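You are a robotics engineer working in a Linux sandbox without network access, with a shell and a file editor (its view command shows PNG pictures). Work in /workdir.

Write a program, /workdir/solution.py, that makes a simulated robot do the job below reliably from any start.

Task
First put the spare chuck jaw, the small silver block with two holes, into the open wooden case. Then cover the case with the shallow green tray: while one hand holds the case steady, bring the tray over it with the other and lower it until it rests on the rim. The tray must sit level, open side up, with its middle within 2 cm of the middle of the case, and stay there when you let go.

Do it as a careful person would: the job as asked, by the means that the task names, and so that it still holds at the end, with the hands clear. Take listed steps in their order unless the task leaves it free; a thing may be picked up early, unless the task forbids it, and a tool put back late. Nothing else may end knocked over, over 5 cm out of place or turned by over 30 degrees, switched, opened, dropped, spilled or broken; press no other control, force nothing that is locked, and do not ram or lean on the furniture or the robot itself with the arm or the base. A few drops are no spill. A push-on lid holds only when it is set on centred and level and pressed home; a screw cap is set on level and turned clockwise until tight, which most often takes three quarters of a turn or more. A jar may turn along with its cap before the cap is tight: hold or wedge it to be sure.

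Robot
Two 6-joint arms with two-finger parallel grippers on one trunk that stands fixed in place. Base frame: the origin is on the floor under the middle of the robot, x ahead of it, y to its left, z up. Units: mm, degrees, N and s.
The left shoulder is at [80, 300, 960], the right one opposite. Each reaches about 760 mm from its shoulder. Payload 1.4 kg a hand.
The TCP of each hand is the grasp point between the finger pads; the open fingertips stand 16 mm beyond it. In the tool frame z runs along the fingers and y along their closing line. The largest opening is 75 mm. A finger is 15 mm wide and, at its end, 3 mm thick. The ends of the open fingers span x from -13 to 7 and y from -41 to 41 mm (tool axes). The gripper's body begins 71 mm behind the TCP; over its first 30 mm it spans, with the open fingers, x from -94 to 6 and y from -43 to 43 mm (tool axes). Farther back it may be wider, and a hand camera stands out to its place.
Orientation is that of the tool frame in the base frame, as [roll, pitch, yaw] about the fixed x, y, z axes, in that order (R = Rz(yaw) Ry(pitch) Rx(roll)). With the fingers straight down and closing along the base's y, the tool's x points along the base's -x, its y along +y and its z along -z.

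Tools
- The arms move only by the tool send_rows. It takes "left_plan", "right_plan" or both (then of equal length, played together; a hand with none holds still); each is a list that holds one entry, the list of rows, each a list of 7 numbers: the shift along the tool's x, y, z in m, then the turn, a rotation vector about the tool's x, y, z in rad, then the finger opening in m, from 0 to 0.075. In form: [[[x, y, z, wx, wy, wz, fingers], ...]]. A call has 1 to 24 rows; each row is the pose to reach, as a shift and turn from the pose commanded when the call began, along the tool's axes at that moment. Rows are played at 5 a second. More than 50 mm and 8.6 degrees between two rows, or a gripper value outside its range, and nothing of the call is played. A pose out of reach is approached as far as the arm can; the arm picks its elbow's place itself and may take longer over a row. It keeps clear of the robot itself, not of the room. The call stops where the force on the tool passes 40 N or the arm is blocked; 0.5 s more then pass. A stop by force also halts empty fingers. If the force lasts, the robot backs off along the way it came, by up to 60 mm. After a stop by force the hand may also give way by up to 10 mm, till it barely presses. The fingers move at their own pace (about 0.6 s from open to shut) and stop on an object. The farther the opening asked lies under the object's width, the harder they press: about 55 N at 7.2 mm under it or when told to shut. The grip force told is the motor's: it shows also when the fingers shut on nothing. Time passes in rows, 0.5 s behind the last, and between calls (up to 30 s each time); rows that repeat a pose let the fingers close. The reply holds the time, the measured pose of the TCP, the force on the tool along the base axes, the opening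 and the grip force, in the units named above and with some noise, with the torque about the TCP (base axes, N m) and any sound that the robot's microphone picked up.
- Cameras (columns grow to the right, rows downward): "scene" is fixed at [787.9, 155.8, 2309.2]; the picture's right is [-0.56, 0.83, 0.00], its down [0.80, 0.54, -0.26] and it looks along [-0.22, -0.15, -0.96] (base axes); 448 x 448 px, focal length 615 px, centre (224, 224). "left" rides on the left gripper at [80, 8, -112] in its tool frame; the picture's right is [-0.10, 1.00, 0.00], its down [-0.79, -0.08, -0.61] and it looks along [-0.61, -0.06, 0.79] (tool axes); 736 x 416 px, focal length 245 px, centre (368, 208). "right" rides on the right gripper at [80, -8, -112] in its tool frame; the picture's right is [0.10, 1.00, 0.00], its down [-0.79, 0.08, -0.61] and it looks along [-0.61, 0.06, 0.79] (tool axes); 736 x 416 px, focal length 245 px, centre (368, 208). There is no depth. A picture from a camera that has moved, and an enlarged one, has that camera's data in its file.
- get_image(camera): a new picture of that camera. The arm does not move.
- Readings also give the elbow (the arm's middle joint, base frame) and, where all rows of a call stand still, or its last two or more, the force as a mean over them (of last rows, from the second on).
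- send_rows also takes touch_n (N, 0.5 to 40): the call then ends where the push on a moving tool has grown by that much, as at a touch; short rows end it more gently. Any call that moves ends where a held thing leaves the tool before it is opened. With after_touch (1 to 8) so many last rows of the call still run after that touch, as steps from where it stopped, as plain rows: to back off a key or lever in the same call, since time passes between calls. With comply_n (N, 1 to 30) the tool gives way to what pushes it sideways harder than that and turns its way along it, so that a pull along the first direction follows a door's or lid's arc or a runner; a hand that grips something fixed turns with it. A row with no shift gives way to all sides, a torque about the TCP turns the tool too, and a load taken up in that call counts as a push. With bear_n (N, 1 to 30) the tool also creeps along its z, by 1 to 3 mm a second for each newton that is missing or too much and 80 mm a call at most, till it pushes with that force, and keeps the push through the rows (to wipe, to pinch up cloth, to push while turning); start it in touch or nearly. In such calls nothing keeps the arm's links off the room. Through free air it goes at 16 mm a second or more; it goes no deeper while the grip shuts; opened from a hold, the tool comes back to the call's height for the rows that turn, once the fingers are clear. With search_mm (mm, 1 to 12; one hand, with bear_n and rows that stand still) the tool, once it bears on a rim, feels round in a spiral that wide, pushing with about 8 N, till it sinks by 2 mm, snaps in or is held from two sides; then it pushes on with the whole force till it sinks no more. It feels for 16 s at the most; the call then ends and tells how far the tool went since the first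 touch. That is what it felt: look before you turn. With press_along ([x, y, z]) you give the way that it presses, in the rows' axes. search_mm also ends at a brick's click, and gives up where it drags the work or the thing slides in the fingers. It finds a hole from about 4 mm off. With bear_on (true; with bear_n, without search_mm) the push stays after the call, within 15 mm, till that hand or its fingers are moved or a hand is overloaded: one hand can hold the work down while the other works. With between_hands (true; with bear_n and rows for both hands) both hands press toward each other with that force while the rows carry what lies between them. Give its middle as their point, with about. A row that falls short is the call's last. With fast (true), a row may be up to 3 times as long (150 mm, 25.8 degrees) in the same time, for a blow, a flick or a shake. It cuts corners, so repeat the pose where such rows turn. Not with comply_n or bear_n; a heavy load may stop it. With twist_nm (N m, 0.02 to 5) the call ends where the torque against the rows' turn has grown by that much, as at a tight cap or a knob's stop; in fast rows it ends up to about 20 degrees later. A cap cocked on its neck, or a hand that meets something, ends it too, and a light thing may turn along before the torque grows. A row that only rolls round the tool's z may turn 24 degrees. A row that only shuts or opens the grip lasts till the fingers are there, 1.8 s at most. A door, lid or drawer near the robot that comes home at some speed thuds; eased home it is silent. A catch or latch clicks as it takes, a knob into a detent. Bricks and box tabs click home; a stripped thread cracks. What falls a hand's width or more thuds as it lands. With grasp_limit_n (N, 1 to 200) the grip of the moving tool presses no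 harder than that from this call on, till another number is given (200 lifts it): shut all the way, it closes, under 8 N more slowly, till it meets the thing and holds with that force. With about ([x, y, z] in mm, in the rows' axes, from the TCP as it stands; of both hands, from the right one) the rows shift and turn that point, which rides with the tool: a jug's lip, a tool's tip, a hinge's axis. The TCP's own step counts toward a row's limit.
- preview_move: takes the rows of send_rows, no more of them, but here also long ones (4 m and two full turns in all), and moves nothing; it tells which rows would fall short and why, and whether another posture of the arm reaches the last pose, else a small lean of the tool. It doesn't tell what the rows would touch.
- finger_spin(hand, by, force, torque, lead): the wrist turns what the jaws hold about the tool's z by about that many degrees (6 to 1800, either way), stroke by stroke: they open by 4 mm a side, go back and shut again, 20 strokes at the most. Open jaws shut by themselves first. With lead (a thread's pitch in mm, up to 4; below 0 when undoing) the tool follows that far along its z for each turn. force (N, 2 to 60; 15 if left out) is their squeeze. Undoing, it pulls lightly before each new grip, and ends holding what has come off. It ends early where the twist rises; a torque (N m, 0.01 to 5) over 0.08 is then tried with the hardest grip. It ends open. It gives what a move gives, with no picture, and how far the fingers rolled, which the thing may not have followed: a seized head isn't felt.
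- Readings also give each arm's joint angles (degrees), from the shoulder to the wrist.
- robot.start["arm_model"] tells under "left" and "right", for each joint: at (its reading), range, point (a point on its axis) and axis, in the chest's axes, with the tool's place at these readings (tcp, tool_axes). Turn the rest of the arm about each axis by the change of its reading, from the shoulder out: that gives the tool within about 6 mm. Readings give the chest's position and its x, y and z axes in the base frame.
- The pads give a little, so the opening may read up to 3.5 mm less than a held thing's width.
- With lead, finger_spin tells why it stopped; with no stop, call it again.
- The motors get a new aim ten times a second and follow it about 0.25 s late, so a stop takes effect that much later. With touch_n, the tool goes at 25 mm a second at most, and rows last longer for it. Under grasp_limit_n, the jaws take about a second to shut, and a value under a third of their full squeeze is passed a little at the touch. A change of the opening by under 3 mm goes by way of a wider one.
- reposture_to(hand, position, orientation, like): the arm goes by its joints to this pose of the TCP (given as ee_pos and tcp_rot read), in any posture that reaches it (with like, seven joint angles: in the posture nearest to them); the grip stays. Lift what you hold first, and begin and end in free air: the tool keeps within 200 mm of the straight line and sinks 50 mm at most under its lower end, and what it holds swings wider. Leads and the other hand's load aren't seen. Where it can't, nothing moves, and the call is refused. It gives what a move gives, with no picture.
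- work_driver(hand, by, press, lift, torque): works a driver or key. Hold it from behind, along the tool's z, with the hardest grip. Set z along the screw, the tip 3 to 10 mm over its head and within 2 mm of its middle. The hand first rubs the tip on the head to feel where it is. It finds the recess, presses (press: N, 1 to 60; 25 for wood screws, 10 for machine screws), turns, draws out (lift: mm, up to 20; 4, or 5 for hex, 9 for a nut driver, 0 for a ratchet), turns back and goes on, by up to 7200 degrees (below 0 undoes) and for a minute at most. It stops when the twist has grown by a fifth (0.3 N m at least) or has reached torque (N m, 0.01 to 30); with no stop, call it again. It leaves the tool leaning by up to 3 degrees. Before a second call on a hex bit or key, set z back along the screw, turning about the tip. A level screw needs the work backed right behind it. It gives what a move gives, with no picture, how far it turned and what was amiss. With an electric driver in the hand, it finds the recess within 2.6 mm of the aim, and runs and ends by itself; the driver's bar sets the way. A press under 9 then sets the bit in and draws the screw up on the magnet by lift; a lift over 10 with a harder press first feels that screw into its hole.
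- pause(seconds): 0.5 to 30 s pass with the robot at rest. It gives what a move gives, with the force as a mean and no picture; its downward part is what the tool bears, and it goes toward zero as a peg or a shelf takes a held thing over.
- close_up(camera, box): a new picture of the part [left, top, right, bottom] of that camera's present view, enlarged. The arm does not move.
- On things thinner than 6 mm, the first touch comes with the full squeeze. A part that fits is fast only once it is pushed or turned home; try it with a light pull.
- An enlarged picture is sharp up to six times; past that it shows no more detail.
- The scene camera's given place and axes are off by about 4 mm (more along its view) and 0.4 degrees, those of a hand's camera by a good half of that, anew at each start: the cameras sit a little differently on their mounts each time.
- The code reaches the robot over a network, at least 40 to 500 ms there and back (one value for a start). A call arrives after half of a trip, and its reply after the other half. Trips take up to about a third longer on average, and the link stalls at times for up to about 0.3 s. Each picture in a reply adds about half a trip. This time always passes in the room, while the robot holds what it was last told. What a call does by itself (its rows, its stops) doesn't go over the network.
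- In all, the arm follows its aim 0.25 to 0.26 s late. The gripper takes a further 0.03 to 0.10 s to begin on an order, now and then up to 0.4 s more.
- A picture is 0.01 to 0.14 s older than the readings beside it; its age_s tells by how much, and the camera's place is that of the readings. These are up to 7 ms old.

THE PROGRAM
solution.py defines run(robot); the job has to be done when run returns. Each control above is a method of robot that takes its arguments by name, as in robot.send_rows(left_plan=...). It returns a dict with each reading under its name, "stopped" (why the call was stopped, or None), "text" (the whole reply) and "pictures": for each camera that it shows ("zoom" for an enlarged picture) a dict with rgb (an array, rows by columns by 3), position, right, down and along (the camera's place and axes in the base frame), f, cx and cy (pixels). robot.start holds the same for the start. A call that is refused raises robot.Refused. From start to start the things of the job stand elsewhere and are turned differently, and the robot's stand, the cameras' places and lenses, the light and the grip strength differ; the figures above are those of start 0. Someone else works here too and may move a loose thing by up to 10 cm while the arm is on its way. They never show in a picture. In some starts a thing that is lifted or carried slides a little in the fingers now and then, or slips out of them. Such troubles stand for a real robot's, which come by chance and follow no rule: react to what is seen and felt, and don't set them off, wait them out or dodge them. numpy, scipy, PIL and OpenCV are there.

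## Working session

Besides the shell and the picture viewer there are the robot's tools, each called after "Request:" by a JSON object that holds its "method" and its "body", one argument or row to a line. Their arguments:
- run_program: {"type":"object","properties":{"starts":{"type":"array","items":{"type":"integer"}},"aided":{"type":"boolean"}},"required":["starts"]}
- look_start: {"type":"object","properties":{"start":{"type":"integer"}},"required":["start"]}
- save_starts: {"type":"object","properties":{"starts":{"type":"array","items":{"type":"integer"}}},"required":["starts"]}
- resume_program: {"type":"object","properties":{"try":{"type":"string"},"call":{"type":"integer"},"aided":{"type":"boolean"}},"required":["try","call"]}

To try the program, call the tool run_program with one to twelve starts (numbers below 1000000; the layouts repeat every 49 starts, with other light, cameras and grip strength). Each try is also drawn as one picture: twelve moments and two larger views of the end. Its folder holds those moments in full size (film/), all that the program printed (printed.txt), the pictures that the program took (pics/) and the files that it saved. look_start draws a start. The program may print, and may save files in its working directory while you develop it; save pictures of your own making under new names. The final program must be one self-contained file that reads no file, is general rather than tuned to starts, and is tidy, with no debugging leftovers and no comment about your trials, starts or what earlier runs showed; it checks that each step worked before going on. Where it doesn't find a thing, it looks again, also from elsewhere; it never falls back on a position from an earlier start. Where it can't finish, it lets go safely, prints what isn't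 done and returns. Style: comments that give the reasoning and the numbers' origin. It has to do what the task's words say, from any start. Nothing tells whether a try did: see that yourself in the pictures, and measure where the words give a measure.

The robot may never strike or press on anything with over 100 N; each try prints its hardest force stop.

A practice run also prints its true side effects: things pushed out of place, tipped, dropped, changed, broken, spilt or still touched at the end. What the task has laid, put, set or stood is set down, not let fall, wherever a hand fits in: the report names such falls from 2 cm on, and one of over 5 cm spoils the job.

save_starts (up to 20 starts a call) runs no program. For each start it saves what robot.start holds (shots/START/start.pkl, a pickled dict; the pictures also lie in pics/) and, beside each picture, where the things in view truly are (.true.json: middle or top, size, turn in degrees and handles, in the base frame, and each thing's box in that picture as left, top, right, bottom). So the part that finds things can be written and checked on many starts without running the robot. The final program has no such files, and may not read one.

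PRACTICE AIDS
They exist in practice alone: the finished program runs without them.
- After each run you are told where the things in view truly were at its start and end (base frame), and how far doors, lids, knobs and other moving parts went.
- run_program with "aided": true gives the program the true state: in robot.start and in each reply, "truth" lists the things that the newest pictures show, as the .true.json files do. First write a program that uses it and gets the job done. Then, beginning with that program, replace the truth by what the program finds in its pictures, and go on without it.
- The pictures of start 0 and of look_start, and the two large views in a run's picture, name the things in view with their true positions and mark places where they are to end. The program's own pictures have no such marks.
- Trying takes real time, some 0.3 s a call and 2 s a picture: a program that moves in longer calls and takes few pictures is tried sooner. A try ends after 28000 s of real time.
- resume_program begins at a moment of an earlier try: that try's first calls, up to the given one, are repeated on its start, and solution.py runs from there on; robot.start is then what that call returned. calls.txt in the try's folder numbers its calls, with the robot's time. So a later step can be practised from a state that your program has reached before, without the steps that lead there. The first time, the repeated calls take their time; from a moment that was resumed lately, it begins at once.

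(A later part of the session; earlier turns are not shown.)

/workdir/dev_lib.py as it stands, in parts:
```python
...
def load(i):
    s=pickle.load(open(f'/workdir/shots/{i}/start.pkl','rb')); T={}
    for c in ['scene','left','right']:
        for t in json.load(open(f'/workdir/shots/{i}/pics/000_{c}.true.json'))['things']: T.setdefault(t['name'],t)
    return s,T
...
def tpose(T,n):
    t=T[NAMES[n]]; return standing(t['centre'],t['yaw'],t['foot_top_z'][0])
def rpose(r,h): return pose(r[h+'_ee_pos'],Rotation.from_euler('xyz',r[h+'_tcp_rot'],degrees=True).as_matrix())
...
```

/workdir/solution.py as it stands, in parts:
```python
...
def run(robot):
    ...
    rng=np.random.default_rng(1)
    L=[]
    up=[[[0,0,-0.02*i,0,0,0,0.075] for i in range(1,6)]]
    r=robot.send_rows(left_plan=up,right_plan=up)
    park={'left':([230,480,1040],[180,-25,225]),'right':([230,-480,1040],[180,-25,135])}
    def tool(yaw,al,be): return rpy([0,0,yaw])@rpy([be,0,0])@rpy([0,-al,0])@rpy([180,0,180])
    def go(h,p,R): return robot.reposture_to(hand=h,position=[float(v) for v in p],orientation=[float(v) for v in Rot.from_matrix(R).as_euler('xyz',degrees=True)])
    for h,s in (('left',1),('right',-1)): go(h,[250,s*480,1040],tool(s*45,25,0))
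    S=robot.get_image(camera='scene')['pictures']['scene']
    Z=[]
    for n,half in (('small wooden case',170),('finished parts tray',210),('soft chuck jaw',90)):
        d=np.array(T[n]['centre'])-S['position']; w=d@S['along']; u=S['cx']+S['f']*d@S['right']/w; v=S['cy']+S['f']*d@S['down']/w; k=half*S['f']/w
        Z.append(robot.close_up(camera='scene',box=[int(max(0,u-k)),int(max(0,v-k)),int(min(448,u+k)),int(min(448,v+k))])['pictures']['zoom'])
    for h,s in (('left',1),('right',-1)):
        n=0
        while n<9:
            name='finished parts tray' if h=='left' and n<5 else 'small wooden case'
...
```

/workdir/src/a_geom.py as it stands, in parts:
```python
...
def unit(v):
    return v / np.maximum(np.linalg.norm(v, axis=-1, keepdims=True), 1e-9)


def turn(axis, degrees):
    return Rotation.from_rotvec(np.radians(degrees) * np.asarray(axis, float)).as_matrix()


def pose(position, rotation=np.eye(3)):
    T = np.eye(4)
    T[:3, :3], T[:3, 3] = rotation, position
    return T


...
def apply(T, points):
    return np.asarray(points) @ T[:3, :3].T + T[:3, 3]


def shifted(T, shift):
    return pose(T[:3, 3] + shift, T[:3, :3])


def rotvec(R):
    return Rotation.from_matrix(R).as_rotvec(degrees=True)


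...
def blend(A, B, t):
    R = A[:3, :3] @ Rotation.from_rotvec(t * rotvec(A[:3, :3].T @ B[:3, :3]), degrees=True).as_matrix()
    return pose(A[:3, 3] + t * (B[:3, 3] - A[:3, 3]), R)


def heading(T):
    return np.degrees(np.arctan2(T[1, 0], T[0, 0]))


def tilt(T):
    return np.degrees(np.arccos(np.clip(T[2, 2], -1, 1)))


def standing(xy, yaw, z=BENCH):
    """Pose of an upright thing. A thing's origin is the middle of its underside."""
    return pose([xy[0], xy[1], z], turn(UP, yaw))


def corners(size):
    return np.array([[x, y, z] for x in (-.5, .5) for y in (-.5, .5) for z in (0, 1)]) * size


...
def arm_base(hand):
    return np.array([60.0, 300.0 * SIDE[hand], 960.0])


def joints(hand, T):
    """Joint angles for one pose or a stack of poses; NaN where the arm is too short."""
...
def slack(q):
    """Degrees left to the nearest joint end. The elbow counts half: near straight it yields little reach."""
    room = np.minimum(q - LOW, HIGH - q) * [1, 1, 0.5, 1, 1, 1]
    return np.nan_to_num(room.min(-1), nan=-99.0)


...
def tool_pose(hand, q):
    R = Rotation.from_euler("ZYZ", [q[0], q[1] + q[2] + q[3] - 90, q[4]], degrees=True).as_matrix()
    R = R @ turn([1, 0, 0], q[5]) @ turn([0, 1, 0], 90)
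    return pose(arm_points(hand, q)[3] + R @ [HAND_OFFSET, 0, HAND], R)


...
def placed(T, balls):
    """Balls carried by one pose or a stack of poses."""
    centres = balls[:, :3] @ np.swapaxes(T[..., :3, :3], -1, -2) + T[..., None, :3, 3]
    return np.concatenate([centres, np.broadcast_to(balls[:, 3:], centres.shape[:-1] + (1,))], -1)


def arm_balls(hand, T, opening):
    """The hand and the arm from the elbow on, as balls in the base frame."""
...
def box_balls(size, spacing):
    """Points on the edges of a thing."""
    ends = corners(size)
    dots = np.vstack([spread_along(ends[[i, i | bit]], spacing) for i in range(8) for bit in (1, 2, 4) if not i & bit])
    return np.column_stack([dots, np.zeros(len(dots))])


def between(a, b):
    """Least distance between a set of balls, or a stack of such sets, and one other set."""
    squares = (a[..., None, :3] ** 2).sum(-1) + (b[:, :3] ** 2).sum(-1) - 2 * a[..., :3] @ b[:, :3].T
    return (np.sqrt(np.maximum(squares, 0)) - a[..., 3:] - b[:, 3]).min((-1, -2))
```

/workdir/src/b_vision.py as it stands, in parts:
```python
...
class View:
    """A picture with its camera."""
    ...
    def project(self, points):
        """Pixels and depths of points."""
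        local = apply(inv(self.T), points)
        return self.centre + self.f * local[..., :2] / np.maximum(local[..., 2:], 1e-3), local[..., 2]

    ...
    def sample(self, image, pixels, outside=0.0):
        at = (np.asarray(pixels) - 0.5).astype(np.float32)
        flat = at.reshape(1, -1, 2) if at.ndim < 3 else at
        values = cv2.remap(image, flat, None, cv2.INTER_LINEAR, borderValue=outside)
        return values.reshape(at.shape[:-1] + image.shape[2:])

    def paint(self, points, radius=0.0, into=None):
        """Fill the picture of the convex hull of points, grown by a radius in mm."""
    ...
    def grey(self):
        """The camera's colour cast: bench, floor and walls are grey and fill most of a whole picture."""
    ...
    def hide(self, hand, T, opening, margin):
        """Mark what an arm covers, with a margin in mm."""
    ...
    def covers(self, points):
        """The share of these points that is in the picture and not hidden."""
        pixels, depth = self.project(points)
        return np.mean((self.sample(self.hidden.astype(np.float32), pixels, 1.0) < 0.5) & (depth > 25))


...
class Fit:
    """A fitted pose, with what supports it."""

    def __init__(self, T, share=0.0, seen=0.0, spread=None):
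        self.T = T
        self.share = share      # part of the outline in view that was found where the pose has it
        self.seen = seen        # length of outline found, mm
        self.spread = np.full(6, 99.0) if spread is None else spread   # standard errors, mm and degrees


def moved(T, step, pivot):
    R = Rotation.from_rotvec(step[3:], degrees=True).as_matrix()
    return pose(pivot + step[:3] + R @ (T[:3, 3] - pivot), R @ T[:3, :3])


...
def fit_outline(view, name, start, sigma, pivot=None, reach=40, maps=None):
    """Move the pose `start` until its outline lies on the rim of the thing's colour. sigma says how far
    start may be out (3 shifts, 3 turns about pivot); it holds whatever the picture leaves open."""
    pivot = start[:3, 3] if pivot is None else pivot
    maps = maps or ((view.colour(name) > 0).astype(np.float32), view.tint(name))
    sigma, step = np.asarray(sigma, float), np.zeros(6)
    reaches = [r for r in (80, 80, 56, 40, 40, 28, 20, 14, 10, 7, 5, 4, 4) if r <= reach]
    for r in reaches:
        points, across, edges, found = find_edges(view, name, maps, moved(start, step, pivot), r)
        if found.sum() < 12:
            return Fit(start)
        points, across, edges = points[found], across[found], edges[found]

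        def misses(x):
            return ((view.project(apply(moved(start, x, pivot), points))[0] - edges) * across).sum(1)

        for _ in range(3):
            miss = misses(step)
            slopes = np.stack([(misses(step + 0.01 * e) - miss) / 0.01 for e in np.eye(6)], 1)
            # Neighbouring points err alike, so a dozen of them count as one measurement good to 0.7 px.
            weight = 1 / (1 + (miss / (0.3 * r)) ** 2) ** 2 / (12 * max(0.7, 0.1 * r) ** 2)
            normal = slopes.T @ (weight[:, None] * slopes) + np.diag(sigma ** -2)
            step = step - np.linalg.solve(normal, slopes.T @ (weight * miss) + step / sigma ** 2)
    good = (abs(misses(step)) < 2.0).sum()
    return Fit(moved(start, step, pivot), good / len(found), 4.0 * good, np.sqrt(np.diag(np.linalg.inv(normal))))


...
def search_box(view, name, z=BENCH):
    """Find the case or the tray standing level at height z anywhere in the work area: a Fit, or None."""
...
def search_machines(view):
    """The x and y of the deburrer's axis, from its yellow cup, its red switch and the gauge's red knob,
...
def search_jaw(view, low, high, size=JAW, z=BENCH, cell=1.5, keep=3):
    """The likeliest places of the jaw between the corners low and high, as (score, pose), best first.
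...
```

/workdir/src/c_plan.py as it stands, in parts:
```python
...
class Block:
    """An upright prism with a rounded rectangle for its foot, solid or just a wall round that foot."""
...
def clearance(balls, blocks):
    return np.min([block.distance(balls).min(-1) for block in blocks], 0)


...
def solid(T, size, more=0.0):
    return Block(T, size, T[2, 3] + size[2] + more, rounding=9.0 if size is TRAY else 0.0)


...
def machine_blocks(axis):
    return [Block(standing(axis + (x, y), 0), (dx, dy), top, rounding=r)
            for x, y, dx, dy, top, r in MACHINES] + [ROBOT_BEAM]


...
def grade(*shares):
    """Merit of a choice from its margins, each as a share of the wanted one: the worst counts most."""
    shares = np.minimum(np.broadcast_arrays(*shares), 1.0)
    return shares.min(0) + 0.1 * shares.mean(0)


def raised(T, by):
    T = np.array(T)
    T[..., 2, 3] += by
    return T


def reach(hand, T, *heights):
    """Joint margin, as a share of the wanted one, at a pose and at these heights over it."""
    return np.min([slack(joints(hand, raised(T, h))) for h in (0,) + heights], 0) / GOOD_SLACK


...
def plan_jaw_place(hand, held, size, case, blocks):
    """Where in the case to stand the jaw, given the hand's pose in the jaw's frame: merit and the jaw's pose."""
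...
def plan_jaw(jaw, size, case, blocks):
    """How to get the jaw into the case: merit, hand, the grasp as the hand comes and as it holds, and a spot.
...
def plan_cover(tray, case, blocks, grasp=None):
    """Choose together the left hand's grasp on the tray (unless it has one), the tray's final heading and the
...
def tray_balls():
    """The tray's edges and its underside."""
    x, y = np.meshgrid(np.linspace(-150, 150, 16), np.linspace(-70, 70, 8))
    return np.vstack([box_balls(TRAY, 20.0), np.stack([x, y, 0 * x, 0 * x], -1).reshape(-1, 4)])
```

View /workdir/start0/pics/000_scene.png

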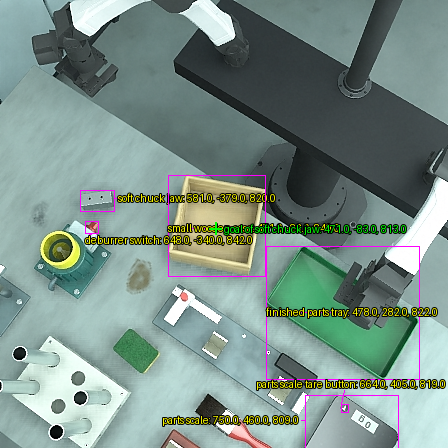

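View /workdir/start0/pics/000_left.png

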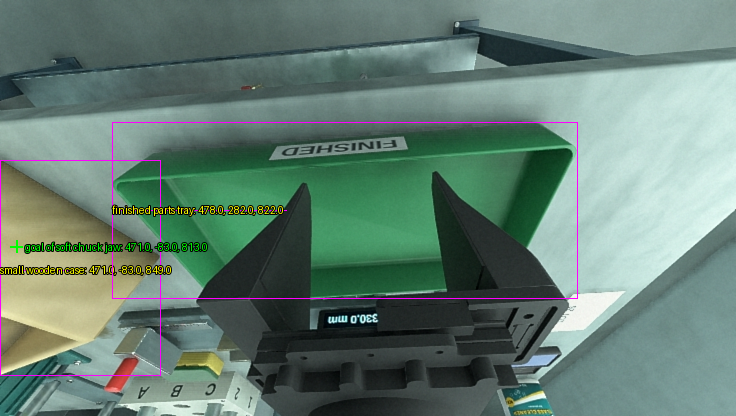

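```bash
cd /workdir && python3 - <<'EOF'
import re
s=open('src/b_vision.py').read()
s=s.replace('''    def __init__(self, T, share=0.0, seen=0.0, spread=None):
        self.T = T
        self.share = share      # part of the outline in view that was found where the pose has it
        self.seen = seen        # length of outline found, mm
        self.spread = np.full(6, 99.0) if spread is None else spread   # standard errors, mm and degrees
''','''    def __init__(self, T, share=0.0, seen=0.0, weight=np.zeros((6, 6)), pull=np.zeros(6)):
        self.T = T
        self.share = share      # part of the outline in view that was found where the pose has it
        self.seen = seen        # length of outline found, mm
        # What the picture alone says of the step from the starting pose: weight @ step = pull.
        self.weight, self.pull = weight, pull
''')
s=s.replace('''    return Fit(moved(start, step, pivot), good / len(found), 4.0 * good, np.sqrt(np.diag(np.linalg.inv(normal))))''',
'''    return Fit(moved(start, step, pivot), good / len(found), 4.0 * good, normal - np.diag(sigma ** -2), normal @ step)''')
open('src/b_vision.py','w').write(s)
EOF
cat > src/d_calib.py <<'EOF'


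# ---------------------------------------------------------------- where a hand truly is

def difference(A, B):
    """The shift and the turn, in base axes, that take pose A to pose B."""
    return np.concatenate([B[:3, 3] - A[:3, 3], rotvec(B[:3, :3] @ A[:3, :3].T)])


class Calibration:
    """Learns how far a hand is from where its motors say, from what its camera sees of things that the scene
    camera has placed. The error is taken as a Gaussian process: an offset of each joint and of the scene
    camera, which carry over to all postures, and a rest that only holds for postures nearby."""

    JOINTS = np.array([1.5, 1.5, 2.0, 2.0, 2.5, 3.5])      # standard deviations, degrees
    SCENE = np.diag([7.0, 7.0, 0.0, 0.0, 0.0, 0.5])
    REST, NEARBY = np.array([3.0, 3.0, 3.0, 1.0, 1.0, 1.0]), 35.0
    NOISE = np.array([1.5, 1.5, 1.5, 0.6, 0.6, 0.6])       # of one sighting, however sharp its picture

    def __init__(self, hand):
        self.hand, self.sightings, self.weights = hand, [], []

    def posture(self, read):
        q = np.nan_to_num(joints(self.hand, read))
        T = tool_pose(self.hand, q)
        slopes = [difference(T, tool_pose(self.hand, q + 0.1 * e)) / 0.1 for e in np.diag(self.JOINTS)]
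        return q, np.hstack([np.transpose(slopes), self.SCENE])

    def covariance(self, a, b):
        near = np.exp(-0.5 * ((a[0] - b[0]) ** 2).sum() / self.NEARBY ** 2)
        return a[1] @ b[1].T + near * np.diag(self.REST ** 2)

    def error(self, read):
        here = self.posture(read)
        return sum((self.covariance(here, there) @ w for (there, _, _), w in zip(self.sightings, self.weights)),
                   np.zeros(6))

    def true(self, read):
        return moved(read, self.error(read), read[:3, 3])

    def reading(self, T):
        """What the motors will read when the hand is truly at T."""
        read = T
        for _ in range(2):
            read = moved(T, -self.error(read), T[:3, 3])
        return read

    def learn(self, read, fit):
        """Take in a fit that began at the thing's known pose, with the hand taken to be at true(read).
        The thing seems to have moved one way by as much as the hand is out the other way."""
        blur = np.linalg.inv(np.eye(6) + fit.weight @ np.diag(self.NOISE ** 2))
        self.sightings.append((self.posture(read), blur @ fit.weight, blur @ (fit.weight @ self.error(read) - fit.pull)))
        system = np.block([[weight @ self.covariance(a, b) for b, _, _ in self.sightings] for a, weight, _ in self.sightings])
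        pulls = np.concatenate([pull for _, _, pull in self.sightings])
        self.weights = np.linalg.solve(np.eye(len(pulls)) + system, pulls).reshape(-1, 6)
EOF
cat > dev_t10.py <<'EOF'
from dev_lib import *
import itertools
q=np.array([10,20,90,40,15,30.]); print(joints('left',tool_pose('left',q)))
def view_of(P,h,H,Ht):
    v=View(P); v.white=v.grey(); v.T=Ht@inv(H)@v.T; v.hide(h,Ht,75,2); return v
D=[]
for st in (0,7,39):
    T,S,Z,L=pickle.load(open(f'runs/007_start{st}/data.pkl','rb'))
    for hand in ('left','right'):
        O=[]
        for h,name,p,R,r,P in L:
            if h!=hand: continue
            n='tray' if 'tray' in name else 'case'; H=rpose(r,h)
            f=fit_outline(view_of(P,h,H,H),n,tpose(T,n),[15,15,15,6,6,6],H[:3,3],56)
            O.append((n,H,P,f,tpose(T,n)@inv(f.T)@H))
        D.append((st,hand,O))
        print(st,hand,' '.join(f'{o[0][0]}{o[3].share:.2f}/{o[3].seen:.0f}' for o in O))
pickle.dump([(st,h,[(n,H,f.weight,f.pull,Ht) for n,H,P,f,Ht in O]) for st,h,O in D],open('calib.pkl','wb'))
EOF
python3 dev_t10.py
cat > dev_t11.py <<'EOF'
from dev_lib import *
D=pickle.load(open('calib.pkl','rb'))
rng=np.random.default_rng(0)
for k in (0,1,2,3,5,8):
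    E=[]
    for st,h,O in D:
        for rep in range(8):
            idx=rng.permutation(len(O)); c=Calibration(h)
            for i in idx[:k]:
                n,H,W,p,Ht=O[i]; c.learn(H,Fit(None,1,1,W,p+W@c.error(H)))
            for i in idx[k:]:
                n,H,W,p,Ht=O[i]; E.append(difference(c.true(H),Ht))
    E=np.array(E); print(k,'rms',np.sqrt((E**2).mean(0)),'max',abs(E).max(0))
EOF
python3 dev_t11.py
```

```text
[10. 20. 90. 40. 15. 30.]
0 left t0.99/564 t0.98/724 t1.00/572 t1.00/588 t1.00/532 c1.00/668 c0.99/756 c0.97/600 c0.94/652
0 right c0.97/444 c0.93/680 c0.97/668 c0.89/664 c0.99/724 c1.00/664 c1.00/772 c1.00/468 c0.94/600
7 left t0.98/652 t0.97/656 t1.00/620 t0.99/676 t1.00/564 c0.98/684 c0.67/504 c0.77/412 c0.99/676
7 right c0.83/516 c0.99/652 c0.99/716 c0.96/680 c0.89/676 c0.97/736 c0.92/624 c0.97/636 c0.99/736
39 left t0.99/600 t0.99/796 t1.00/668 t1.00/588 t1.00/616 c1.00/620 c0.99/744 c0.98/560 c0.94/676
39 right c0.97/724 c0.91/664 c0.99/656 c0.99/660 c0.97/572 c0.93/680 c0.92/640 c0.99/620 c0.93/532
0 rms [4.2 5.7 5.8 1.6 2.4 2.5] max [12.3 15.7 18.2  4.9  6.7  4.3]
1 rms [3.6 4.5 2.8 0.6 1.  0.5] max [11.9 16.1 12.2  2.   3.   1.8]
2 rms [2.7 3.3 2.3 0.5 0.7 0.4] max [ 9.4 14.8  8.7  1.8  2.1  1.6]
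3 rms [2.3 2.9 2.2 0.4 0.5 0.4] max [ 8.7 13.7  7.7  1.7  1.8  1.6]
5 rms [2.1 2.6 1.9 0.4 0.4 0.4] max [ 6.7 10.8  7.5  1.6  1.4  1.5]
8 rms [2.  2.6 1.8 0.3 0.3 0.5] max [7.1 7.  6.  0.8 0.7 1.5]
```

```bash
cd /workdir && cat > src/e_hand.py <<'EOF'


# ---------------------------------------------------------------- moving a hand

class Setback(Exception):
    """A step did not work out. The hands let go safely and the job goes on from a new look."""


# The most that a row moves, in mm and degrees; rows are played at five a second.
BRISK, STEADY, GENTLE = (36.0, 7.0), (20.0, 4.5), (5.0, 2.0)
KEEP_OFF = 28.0        # clearance wanted on the way: the arm trails its aim and cuts corners


def paced(curve, pace):
    """Poses along curve(0 ... 1), evenly spaced for the pace but for a soft start and end."""
    knots = np.linspace(0, 1, 9)
    poses = [curve(t) for t in knots]
    rows = np.cumsum([0] + [max(np.array(gap(a, b)) / pace) + 1e-6 for a, b in zip(poses, poses[1:])])
    steps = np.ones(int(rows[-1] * 1.05 + 2))
    steps[[0, -1]] = 0.5
    return np.array([curve(t) for t in np.interp(np.cumsum(steps) / steps.sum() * rows[-1], rows, knots)])


def straight(A, B, pace):
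    return paced(lambda t: blend(A, B, t), pace)


def swivel(A, B, degrees, pace):
    """A straight move that turns about the vertical by so many degrees, which may be the long way round."""
    unturned = pose(B[:3, 3], turn(UP, -degrees) @ B[:3, :3])

    def curve(t):
        T = blend(A, unturned, t)
        return pose(T[:3, 3], turn(UP, t * degrees) @ T[:3, :3])

    return paced(curve, pace)


def joint_ways(hand, A, B, pace):
    """Ways from A to B along which the joints move evenly, so that they are in reach throughout: directly,
    then by way of postures with the arm lifted and drawn in more and more. A way is a list of legs."""
    a, b = joints(hand, A), joints(hand, B)
    lifts = [np.array([0, -up, bend, 0, 0, 0]) for up, bend in
             ((0, 0), (7, 0), (12, 10), (14, 0), (22, 12), (20, 24), (24, 0), (34, 24))]

    @functools.lru_cache(None)
    def leg(start, end):
        return paced(lambda t: tool_pose(hand, (1 - t) * np.array(start) + t * np.array(end)), pace)

    if np.isnan([a, b]).any():
        return
    for i, j in sorted(itertools.product(range(len(lifts)), repeat=2), key=lambda ij: sum(ij) + max(ij)):
        stops = [tuple(q) for q in (a, a + lifts[i], b + lifts[j], b)]
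        yield [leg(start, end) for start, end in zip(stops, stops[1:]) if start != end]


def level_ways(hand, A, B, pace):
    """Ways from A to B that keep a load level: up to B's height, then across, directly or with one bend."""
    R = B[:3, :3] @ A[:3, :3].T
    short = np.degrees(np.arctan2(R[1, 0] - R[0, 1], R[0, 0] + R[1, 1]))
    a, b = np.nan_to_num([joints(hand, A), joints(hand, B)])
    degrees = short + 360 * round((b[0] - a[0] - (b[5] - a[5]) - short) / 360)
    inward = unit((arm_base(hand) - A[:3, 3]) * [1, 1, 0])
    bends = [(0, 0)] + [(r * np.cos(w), r * np.sin(w)) for r in (70, 140) for w in np.arange(8) * np.pi / 4]
    for bend, back, higher in itertools.product(bends, (0, 50, 100), (0, 35)):
        lifted = shifted(A, (B[2, 3] + higher - A[2, 3]) * UP + back * inward)
        middle = swivel(lifted, B, degrees, (1e9, 1e9))[0]
        middle = shifted(middle, np.append(bend, 0))
        legs = [straight(A, lifted, pace)]
        if bend == (0, 0):
            yield legs + [swivel(lifted, B, degrees, pace)]
        else:
            yield legs + [swivel(lifted, middle, degrees / 2, pace), swivel(middle, B, degrees / 2, pace)]


class Hand:
    """One arm. Poses given to it and by it are true ones, as far as its calibration knows."""

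    def __init__(self, robot, name, readings):
        self.robot, self.name, self.readings = robot, name, readings
        self.calibration = Calibration(name)
        self.opening = 75.0     # as ordered
        self.load = None        # what it carries: its size, and its pose in the tool frame

    @property
    def read(self):
        R = Rotation.from_euler("xyz", self.readings[self.name + "_tcp_rot"], degrees=True).as_matrix()
        return pose(self.readings[self.name + "_ee_pos"], R)

    @property
    def T(self):
        return self.calibration.true(self.read)

    @property
    def width(self):
        return max(0.0, float(self.readings[self.name + "_grip_width"]))

    def balls(self, T):
        balls = arm_balls(self.name, T, round(self.width))
        if self.load is None:
            return balls
        size, held = self.load
        return np.concatenate([balls, placed(T @ held, tray_balls() if size is TRAY else box_balls(size, 20.0))], -2)

    def play(self, poses, **options):
        """Go through poses; tells why the robot stopped, if it did. Rows count from where the hand was told
        to be, which it trails by some mm. Counting them from the reading makes up for that."""
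        reads = [self.read] + [self.calibration.reading(T) for T in poses]
        for k in range(0, len(poses), 24):
            steps = [inv(reads[k]) @ read for read in reads[k + 1:k + 25]]
            rows = [[*(S[:3, 3] / 1000), *np.radians(rotvec(S[:3, :3])), self.opening / 1000] for S in steps]
            reply = self.robot.send_rows(**{self.name + "_plan": [np.round(rows, 5).tolist()]}, **options)
            self.readings.update(reply)
            if reply["stopped"]:
                return reply["stopped"]
        return None

    def follow(self, poses):
        stopped = self.play(poses)
        if stopped:
            raise Setback(f"the {self.name} hand was stopped: {stopped}")

    def move(self, T, pace=STEADY):
        self.follow(straight(self.T, T, pace))

    def settle(self, T, within=2.0):
        """Take out what friction and sag leave of a move."""
        for _ in range(4):
            distance, angle = gap(self.T, T)
            if distance < within and angle < within / 2:
                break
            self.move(T)

    def fingers(self, opening, **options):
        self.opening = opening
        self.play([self.T], **options)

    def travel(self, T, blocks, other, ways=joint_ways):
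        """Go to T by the first way that keeps off the blocks and the other arm, or else by the best."""
        start, pace = self.T, BRISK if self.load is None else STEADY
        neighbour = other.balls(other.T)[::3]

        def margins(poses):
            balls = self.balls(poses)
            spaces = [block.distance(balls).min(-1) for block in blocks] + [between(balls[:, ::3], neighbour) - 15]
            return np.stack(spaces + [slack(joints(self.name, poses)) * 4], -1)

        ends = np.array([start, T])
        at_ends = margins(ends)
        best = (np.inf, None)
        for legs in ways(self.name, start, T, pace):
            poses = np.concatenate(legs)
            # Close to an end no more can be asked for than there is at that end.
            from_ends = np.linalg.norm(poses[:, None, :3, 3] - ends[:, :3, 3], axis=-1)
            wanted = np.minimum((at_ends + 0.15 * from_ends[..., None] - 5).min(1), KEEP_OFF)
            lack = (wanted - margins(poses)).max()
            if lack < best[0] - 1:
                best = (lack, legs)
            if lack <= 0:
                break
        if best[0] > KEEP_OFF - 8:
            raise Setback(f"the {self.name} hand found no free way")
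        self.lack = best[0]
        for leg in best[1]:
            self.follow(leg)

    def feel(self, T, force=8.0):
        """Go slowly towards T until something resists; tells how far short of T that was, in mm."""
        way = unit(T[:3, 3] - self.T[:3, 3])
        self.play(straight(self.T, T, GENTLE), touch_n=force)
        return (T[:3, 3] - self.T[:3, 3]) @ way
EOF
cat > src/f_job.py <<'EOF'


# ---------------------------------------------------------------- the job

SIZES = {"jaw": JAW, "case": CASE, "tray": TRAY}
# Until the machines are found: nothing on the bench's front half is higher than the case.
UNKNOWN_ROOM = [Block(standing((1200, 0), 0), (2000, 3000), RIM), Block(standing((1560, 0), 0), (2000, 3000), 1300),
                Block(standing((300, -850), 0), (1200, 400), 1500), ROBOT_BEAM]
JAW_LOW, JAW_HIGH = np.array([250.0, -520.0]), np.array([740.0, 320.0])     # where the jaw is looked for


def backed(T, by):
    return T @ pose([0, 0, -by])


def footprint(T, size, more=30.0):
    """Points all over a thing and a little round it."""
    x, y = np.meshgrid(*(np.linspace(-half - more, half + more, 6) for half in size[:2] / 2))
    return apply(T, np.vstack([np.stack([x, y, z + 0 * x], -1).reshape(-1, 3) for z in (0, size[2])]))


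class Job:
    def __init__(self, robot):
        self.robot = robot
        readings = dict(robot.start)
        self.left, self.right = (Hand(robot, name, readings) for name in SIDE)
        self.hands = {"left": self.left, "right": self.right}
        self.first_picture = robot.start["pictures"]["scene"]
        self.white = {name: View(picture).grey() for name, picture in robot.start["pictures"].items()}
        self.machines = None
        self.at = {}            # poses of the jaw, the case and the tray, as the scene camera has them
        self.jaw_in = self.tray_on = False

    # ---- looking

    def hide_arms(self, view, own=None):
        view.white = self.white[own.name if own else "scene"]
        for hand in self.hands.values():
            margin = 2 if hand is own else 8 if hand.calibration.sightings else 14
            view.hide(hand.name, hand.T, hand.width, margin)
        return view

    def scene_view(self, points=None):
        """A picture of the scene camera, enlarged to these points if any are given."""
        if points is None:
            return self.hide_arms(View(self.robot.get_image(camera="scene")["pictures"]["scene"]))
        whole = View(self.first_picture)
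        pixels = whole.project(points)[0]
        side = int(np.clip(np.ptp(pixels, axis=0).max(), whole.size.min() / 6, whole.size.min()))
        corner = np.clip((pixels.max(0) + pixels.min(0) - side) / 2, 0, whole.size - side).astype(int)
        box = [int(v) for v in (*corner, *(corner + side))]
        return self.hide_arms(View(self.robot.close_up(camera="scene", box=box)["pictures"]["zoom"]))

    def hand_view(self, hand):
        view = View(self.robot.get_image(camera=hand.name)["pictures"][hand.name])
        view.T = hand.T @ inv(hand.read) @ view.T
        return self.hide_arms(view, hand)

    def sight(self, hand, name, view=None):
        """Look at the case or the tray with a hand's camera and learn from it where that hand is."""
        view = view or self.hand_view(hand)
        if hand.load:
            view.paint(apply(hand.T @ hand.load[1], corners(hand.load[0])), 8, view.hidden)
        first = not hand.calibration.sightings
        sigma = [15, 15, 15, 5, 5, 5] if first else [8, 8, 6, 2, 2, 2]
        fit = fit_outline(view, name, self.at[name], sigma, hand.T[:3, 3], 56 if first else 28)
        distance, angle = gap(self.at[name] @ inv(fit.T) @ hand.T, hand.T)
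        good = fit.share > 0.6 and fit.seen > 120 and (first or (distance < 20 and angle < 5))
        self.last_fit = (fit, distance, angle)
        if good:
            hand.calibration.learn(hand.read, fit)
        return good

    def blocks(self, *without):
        things = [solid(T, SIZES[name]) for name, T in self.at.items() if name not in without]
        return (self.machines or UNKNOWN_ROOM) + things

    def travel(self, hand, T, *without, ways=joint_ways):
        other = self.left if hand is self.right else self.right
        hand.travel(T, self.blocks(*without) + [BENCH_TOP], other, ways)

    def park(self, points, hands=None):
        """Fold the arms to where they hide the least of these points from the scene camera."""
        for hand in hands or self.hands.values():
            choices = [hand.T]
            for swing in SIDE[hand.name] * np.array([45, 20, 70, 0, 95, -20]):
                choices.append(pose(arm_base(hand.name) + turn(UP, swing) @ [250, 0, 80], tool(swing, 25)))
            costs = []
            for T in choices:
                view = View(self.first_picture)
                view.hide(hand.name, T, 75, 15)
                cramped = max(0, 40 - clearance(hand.balls(T), self.blocks()))
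                costs.append(cramped / 50 - view.covers(points) + gap(T, hand.T)[0] / 20000)
            # Staying put is only a choice for a hand that is folded already.
            costs[0] += gap(hand.T, pose(arm_base(hand.name)))[0] > 300
            if np.argmin(costs):
                self.travel(hand, choices[np.argmin(costs)])

    def find_jaw(self, view, low=JAW_LOW, high=JAW_HIGH):
        """The jaw's pose from a whole picture of the scene camera, confirmed in an enlarged one."""
        for _, T in search_jaw(view, low, high, keep=5):
            if clearance(np.append(T[:3, 3] + 20 * UP, 5)[None], self.blocks("jaw")) > 0:
                found = search_jaw(self.scene_view(footprint(T, JAW, 60)), T[:2, 3] - 25, T[:2, 3] + 25, cell=1.0)
                self.last_jaw = found
                if found and found[0][0] > 0.45:
                    return found[0][1]
        return None

    def survey(self):
        """Find all that is still needed, with the arms out of the way; if something is missed, from other postures."""
        x, y = np.meshgrid(np.linspace(280, 700, 8), np.linspace(-420, 680, 18))
        bench = np.stack([x, y, 0 * x + BENCH + 40], -1).reshape(-1, 3)
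        if not self.at:
            view = self.hide_arms(View(self.first_picture))
            self.at = {name: fit.T for name in SHAPES for fit in [search_box(view, name)] if fit}
        for attempt in range(4):
            known = [footprint(T, SIZES[name]) for name, T in self.at.items()]
            self.park(np.vstack([bench[::1 if attempt else 3]] + known))
            view = self.scene_view()
            if self.machines is None:
                axis = search_machines(view)
                self.machines = None if axis is None else machine_blocks(axis)
            for name in SHAPES:
                fit = search_box(view, name)
                self.at.pop(name, None)
                if fit and fit.share > 0.6:
                    self.at[name] = standing(fit.T[:2, 3], heading(fit.T))
            self.at.pop("jaw", None)
            if not self.jaw_in and (jaw := self.find_jaw(view)) is not None:
                self.at["jaw"] = jaw
            if self.machines and len(self.at) == 3 - self.jaw_in:
                return
            bench = bench[view.sample(view.hidden.astype(np.float32), view.project(bench)[0]) > 0]
        raise Setback("not everything was found")

    def calibrate(self, hand, name, like):
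        """Look at the case or the tray from where all of it shows, in a posture near that of the pose `like`."""
        middle = self.at[name][:3, 3] + SIZES[name][2] / 2 * UP
        towards = np.degrees(np.arctan2(*(middle - arm_base(hand.name))[1::-1]))
        poses = []
        for yaw, lean, distance in itertools.product(towards + np.arange(-75, 76, 25), (10, 22, 34, 46), (300, 340)):
            # The thing shows best a little beyond the fingertips, 14 degrees off the fingers' direction.
            R = tool(yaw, lean)
            poses.append(pose(middle - R @ (distance * np.array([-0.25, 0, 0.97]) + [80, 0, -112]), R))
        poses = np.array(poses)
        other = self.left if hand is self.right else self.right
        balls = hand.balls(poses)
        merit = grade(reach(hand.name, poses), clearance(balls, self.blocks()) / 55,
                      between(balls[:, ::3], other.balls(other.T)[::3]) / 90)
        merit -= np.linalg.norm(np.nan_to_num(joints(hand.name, poses) - joints(hand.name, like)), axis=1) / 600
        self.travel(hand, poses[merit.argmax()])
        if not self.sight(hand, name):
            raise Setback(f"the {hand.name} hand does not see the {name} where it was")

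    # ---- the jaw

    def put_jaw_in(self):
        around = self.blocks("jaw", "case")
        merit, name, coming, holding, spot = plan_jaw(self.at["jaw"], JAW, self.at["case"], around)
        print("jaw plan", merit, name, spot)
        hand = self.hands[name]
        hand.opening = JAW_OPEN
        if not hand.calibration.sightings:
            self.calibrate(hand, "case", self.at["jaw"] @ coming)
        self.travel(hand, backed(self.at["jaw"] @ coming, 45))
        view = self.hand_view(hand)
        self.sight(hand, "case", view)
        jaw = self.at["jaw"]
        found = search_jaw(view, jaw[:2, 3] - 30, jaw[:2, 3] + 30, cell=1.0)
        print("hand sees jaw", [(round(s, 2), T[:2, 3], heading(T)) for s, T in found], jaw[:2, 3], heading(jaw))
        if not found or found[0][0] < 0.3:
            raise Setback("the jaw is not where it was")
        jaw = standing(found[0][1][:2, 3], heading(jaw) + (heading(found[0][1]) - heading(jaw) + 90) % 180 - 90)
        hand.settle(backed(jaw @ coming, 45))
        print("short", hand.feel(jaw @ coming))
        hand.settle(jaw @ coming)
        hand.fingers(0.0, grasp_limit_n=200)
        print("width", hand.width)
        if abs(hand.width - JAW[1]) > 5:
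            raise Setback("the jaw is not between the fingers")
        held = holding.copy()
        held[2, 3] = hand.T[2, 3] - BENCH
        del self.at["jaw"]
        hand.load = (JAW, inv(held))
        hand.move(raised(hand.T, 20))
        if spot is None:
            spot = plan_jaw_place(name, held, JAW, self.at["case"], around)[1]
            self.travel(hand, raised(spot @ held, RIM + OVER_RIM - spot[2, 3]))
            self.sight(hand, "case")
            hand.settle(raised(spot @ held, RIM + OVER_RIM - spot[2, 3]), 4)
            self.jaw_in = True
        else:
            self.travel(hand, raised(spot @ held, 25))
        hand.move(raised(spot @ held, 15))
        print("short", hand.feel(raised(spot @ held, -15)))
        hand.load = None
        hand.fingers(JAW_LOOSE)
        hand.move(raised(hand.T, RIM + OVER_RIM - spot[2, 3]) if self.jaw_in else backed(hand.T, 45))
        if not self.jaw_in:
            self.at["jaw"] = spot
        self.hand_view(hand)

    # ---- the tray

    def cover_case(self):
        left, right = self.left, self.right
        merit, grasp, final, hold = plan_cover(self.at["tray"], self.at["case"], self.machines)
        print("cover plan", merit, heading(final))
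        left.opening, right.opening = TRAY_OPEN, CASE_OPEN
        self.calibrate(left, "case", final @ grasp)
        self.calibrate(left, "tray", self.at["tray"] @ grasp)
        if not right.calibration.sightings:
            self.calibrate(right, "case", self.at["case"] @ hold)
        T = self.at["case"] @ hold
        self.travel(right, backed(T, 50))
        self.sight(right, "case")
        right.settle(backed(T, 50))
        print("short", right.feel(T))
        right.settle(T)
        right.fingers(0.0, grasp_limit_n=20)
        print("width", right.width)
        self.hand_view(right)

        tray = self.at["tray"]
        self.travel(left, backed(tray @ grasp, 55))
        self.sight(left, "tray")
        left.settle(backed(tray @ grasp, 55))
        print("short", left.feel(tray @ grasp))
        left.settle(tray @ grasp)
        left.fingers(0.0, grasp_limit_n=200)
        print("width", left.width)
        held = inv(left.T) @ tray
        del self.at["tray"]
        left.load = (TRAY, held)
        left.move(raised(left.T, 35))
        fit = fit_outline(self.hand_view(left), "tray", left.T @ held, [4, 4, 4, 6, 6, 6], left.T[:3, 3], 40)
        print("in hand", fit.share, fit.seen, difference(left.T @ held, fit.T), tilt(fit.T))
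        held = inv(left.T) @ fit.T
        left.load = (TRAY, held)
        above = raised(final, OVER_RIM) @ inv(held)
        self.travel(left, above, ways=level_ways)
        left.settle(above, 3)
        self.hand_view(left)
        view = self.scene_view(footprint(final, TRAY, 40))
        fit = fit_outline(view, "tray", left.T @ held, [15, 15, 3, 1, 1, 3], reach=28)
        print("above", fit.share, fit.seen, difference(left.T @ held, fit.T))
        print("short", left.feel(raised(final, -15) @ inv(held)))
        view = self.scene_view(footprint(final, TRAY, 40))
        left.load = None
        left.fingers(TRAY_LOOSE)
        left.move(backed(left.T, 55))
        self.at["tray"] = final
        right.fingers(CASE_LOOSE)
        right.move(backed(right.T, 50))
        self.tray_on = True
        self.park(footprint(final, TRAY))


def run(robot):
    job = Job(robot)
    for hand in job.hands.values():
        hand.move(raised(hand.T, 70), BRISK)
    while not job.jaw_in:
        job.survey()
        job.put_jaw_in()
    job.survey()
    job.cover_case()
EOF
mkdir -p dbg && cat > dbg/z_debug.py <<'EOF'


# ======== debug only
np.set_printoptions(precision=1, suppress=True, linewidth=170)
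_NAMES = {'jaw': 'soft chuck jaw', 'case': 'small wooden case', 'tray': 'finished parts tray'}
_play = Hand.play
def _dplay(self, poses, **o):
    r = _play(self, poses, **o)
    R = self.readings
    print(f"  t{R['time']:.1f} {self.name[0]} n{len(poses)} {o if o else ''} at {self.T[:3,3]} err {difference(self.T, poses[-1])} F {np.array(R[self.name+'_force'])} w {self.width:.1f} {r or ''}", [l for l in R['text'].split('\n') if 'sound' in l.lower() or 'short' in l.lower()] or '')
    return r
Hand.play = _dplay
_travel = Hand.travel
def _dtravel(self, T, *a, **k):
    import time; t0 = time.process_time()
    try: _travel(self, T, *a, **k)
    finally: print(f"  travel {self.name} lack {getattr(self,'lack',0):.0f} cpu {time.process_time()-t0:.1f}")
Hand.travel = _dtravel
_sight = Job.sight
def _dsight(self, hand, name, view=None):
    r = _sight(self, hand, name, view); f, d, a = self.last_fit
    print(f"  sight {hand.name} {name} {r} share {f.share:.2f} seen {f.seen:.0f} d {d:.1f} a {a:.1f} cal {hand.calibration.error(hand.read)}")
    return r
Job.sight = _dsight
_survey = Job.survey
def _dsurvey(self, *a):
    _survey(self, *a)
    print("  survey", {n: (T[:3, 3].round(), round(heading(T))) for n, T in self.at.items()}, [round(s,2) for s,_ in getattr(self,'last_jaw',[])])
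Job.survey = _dsurvey
EOF
cat > build.sh <<'EOF'
#!/bin/bash
cd /workdir; cat src/*.py > solution.py; [ "$1" = d ] && cat dbg/z_debug.py >> solution.py; python3 -m py_compile solution.py && wc -l solution.py
EOF
chmod +x build.sh; ./build.sh d
```

```text
1279 solution.py
```

Request:
{"method": "run_program", "body": {
  "starts": [1]
}}

```text
start 1: the program crashed; ended at 17 s after 10 calls; force stops 0; side effects: none; picture: runs/008_start1/film.png
truly, at the start (base frame, mm): soft chuck jaw middle [530.0, -326.0, 820.0], turned 55.0 degrees; small wooden case middle [471.0, -45.0, 849.0], turned -21.0 degrees; finished parts tray middle [464.0, 275.0, 822.0], turned -90.0 degrees; parts scale tare button middle [664.0, 405.0, 819.0], slid to -0.0 (shut 0.0, open 2.0); parts scale middle [750.0, 460.0, 809.0], turned -90.0 degrees; deburrer switch middle [648.0, -340.0, 842.0], turned to -40.0 degrees (shut -40.0, open 40.0)
truly, at the end (base frame, mm): soft chuck jaw middle [472.0, -272.0, 820.0], turned 44.0 degrees; small wooden case middle [471.0, -45.0, 849.0], turned -21.0 degrees; finished parts tray middle [464.0, 275.0, 822.0], turned -90.0 degrees; deburrer switch middle [648.0, -340.0, 842.0], turned to -40.0 degrees (shut -40.0, open 40.0); deburring cone middle [740.0, -340.0, 918.0], turned to 0.0 degrees (shut 0.0, open 360.0); gauge slide middle [688.0, -45.0, 845.0], slid to 0.0 (shut 0.0, open 56.0); parts scale tare button middle [664.0, 405.0, 819.0], slid to -0.0 (shut 0.0, open 2.0)
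truly, parts that move: parts scale tare button slides from 0 (shut) to 2 (open) mm: -0 at the start, -0 to -0 on the way, -0 at the end; deburrer switch turns from -40 (shut) to 40 (open) degrees: -40 at the start, -40 to -40 on the way, -40 at the end; gauge slide slides from 0 (shut) to 56 (open) mm: 0 at the start, 0 to 0 on the way, 0 at the end; deburring cone turns from 0 (shut) to 360 (open) degrees: 0 at the start, 0 to 0 on the way, 0 at the end
  t1.4 l n4  at [396.8 302.8 948.7] err [ 1.7 -0.4  6.8 -0.  -1.  -0. ] F [-0.7  0.6 -3.3] w 74.9  
  t2.8 r n4  at [ 308.1 -549.8  949.9] err [ 2.3 -2.2  6.8 -0.5 -0.6  0. ] F [-0.3 -0.1 -2.2] w 74.9  
  t4.9 l n5  at [ 310.6  300.8 1045. ] err [-0.6 -0.8 -5.  -0.3  0.5 -0. ] F [2.9 1.5 1.5] w 74.9  
  travel left lack -19 cpu 0.0
  t7.4 r n9  at [ 237.5 -478.2 1045.3] err [-0.7  1.4 -5.3  0.7 -0.  -0.4] F [ 3.  -0.2  2.4] w 74.9  
  travel right lack -7 cpu 0.0
  survey {'case': (array([478., -43., 800.]), 70), 'tray': (array([469., 275., 800.]), 91), 'jaw': (array([ 540., -322.,  800.]), 55)} [0.86]
jaw plan 1.052 right None
  t14.7 r n21  at [ 466.6 -141.9 1005.2] err [-3.   4.4 -5.   0.1  0.7  1.2] F [-6.6 -1.3 -4.4] w 58.0  
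  travel right lack -43 cpu 0.1
  sight right case True share 0.99 seen 656 d 11.8 a 5.5 cal [11.2  0.4  4.  -0.2 -4.4  3.2]
  t17.3 r n9  at [ 533.7 -327.7  871.5] err [-2.7 -6.9 -3.2 -0.6  0.4 -1.3] F [ 0.1 -1.   1. ] w 58.0  
  travel right lack -5 cpu 0.1
  sight right case True share 1.00 seen 428 d 2.5 a 0.4 cal [11.1 -2.4  3.6 -1.1 -3.5  3.8]
hand sees jaw [] [ 539.9 -322. ] 55.0
Traceback (most recent call last):
  File "solution.py", line 1248, in run
    job.put_jaw_in()
    ~~~~~~~~~~~~~~^^
  File "solution.py", line 1155, in put_jaw_in
    raise Setback("the jaw is not where it was")
<run_path>.Setback: the jaw is not where it was
```

```bash
cd /workdir && ls runs/008_start1/pics runs/008_start1/film; cat runs/008_start1/calls.txt | cut -c1-200; python3 dev_sheet.py pics/s.png 2 1 runs/008_start1/pics/00[1-9]*.png runs/008_start1/pics/01*.png; cat dev_sheet.py
```

```text
runs/008_start1/film:
00_0s.png
01_0s.png
02_7s.png
03_7s.png
04_7s.png
05_7s.png
06_7s.png
07_15s.png
08_15s.png
09_15s.png
10_17s.png
11_17s.png

runs/008_start1/pics:
000_left.json
000_left.png
000_right.json
000_right.png
000_scene.json
000_scene.png
006_scene.json
006_scene.png
007_zoom.json
007_zoom.png
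010_right.json
010_right.png
012_right.json
012_right.png
1 1.4 s send_rows
2 2.8 s send_rows
3 4.9 s send_rows
4 7.4 s send_rows
5 7.4 s get_image
6 9.3 s close_up
7 14.7 s send_rows
8 14.8 s get_image
9 17.3 s send_rows
10 17.3 s get_image
import sys
from PIL import Image
# usage: out cols scale files...
out=sys.argv[1]; cols=int(sys.argv[2]); sc=float(sys.argv[3]); ims=[Image.open(f).convert('RGB') for f in sys.argv[4:]]
ims=[i.resize((int(i.width*sc),int(i.height*sc)),Image.LANCZOS) if sc!=1 else i for i in ims]
w=max(i.width for i in ims); h=max(i.height for i in ims)
W=Image.new('RGB',(w*cols,h*((len(ims)+cols-1)//cols)))
for k,i in enumerate(ims): W.paste(i,(w*(k%cols),h*(k//cols)))
W.save(out)
```

View /workdir/runs/008_start1/film.png

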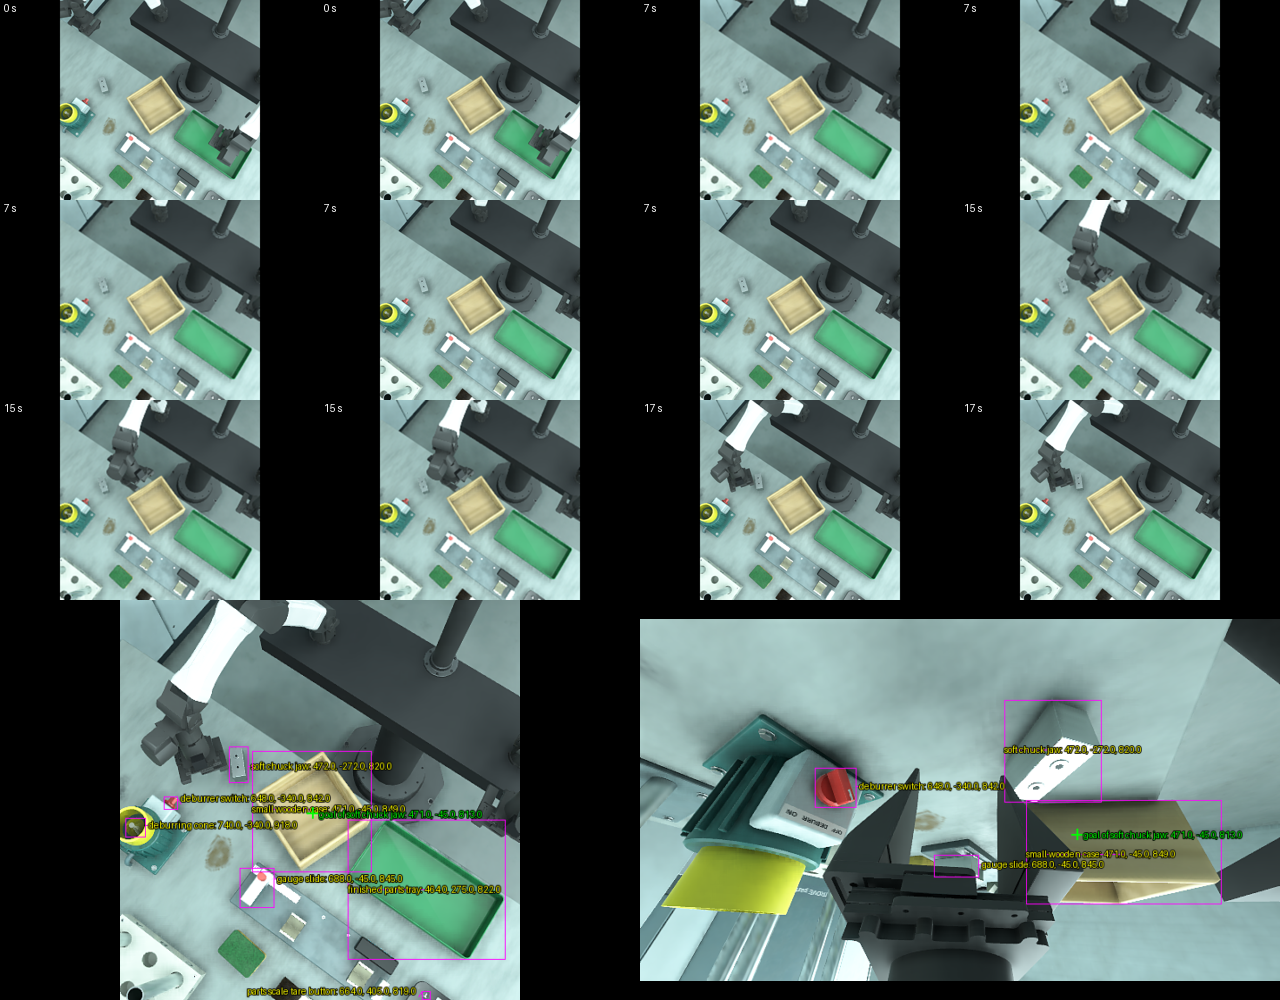

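```bash
cd /workdir && python3 - <<'EOF'
s=open('src/f_job.py').read()
s=s[:s.index('def run(robot):')]+'''def run(robot):
    job = Job(robot)
    for hand in job.hands.values():
        hand.move(raised(hand.T, 70), BRISK)
    for _ in range(6):
        try:
            job.survey()
            job.cover_case() if job.jaw_in else job.put_jaw_in()
        except Setback as setback:
            print(setback)
        if job.tray_on:
            return
'''
open('src/f_job.py','w').write(s)
EOF
./build.sh d
```

```text
1282 solution.py
```

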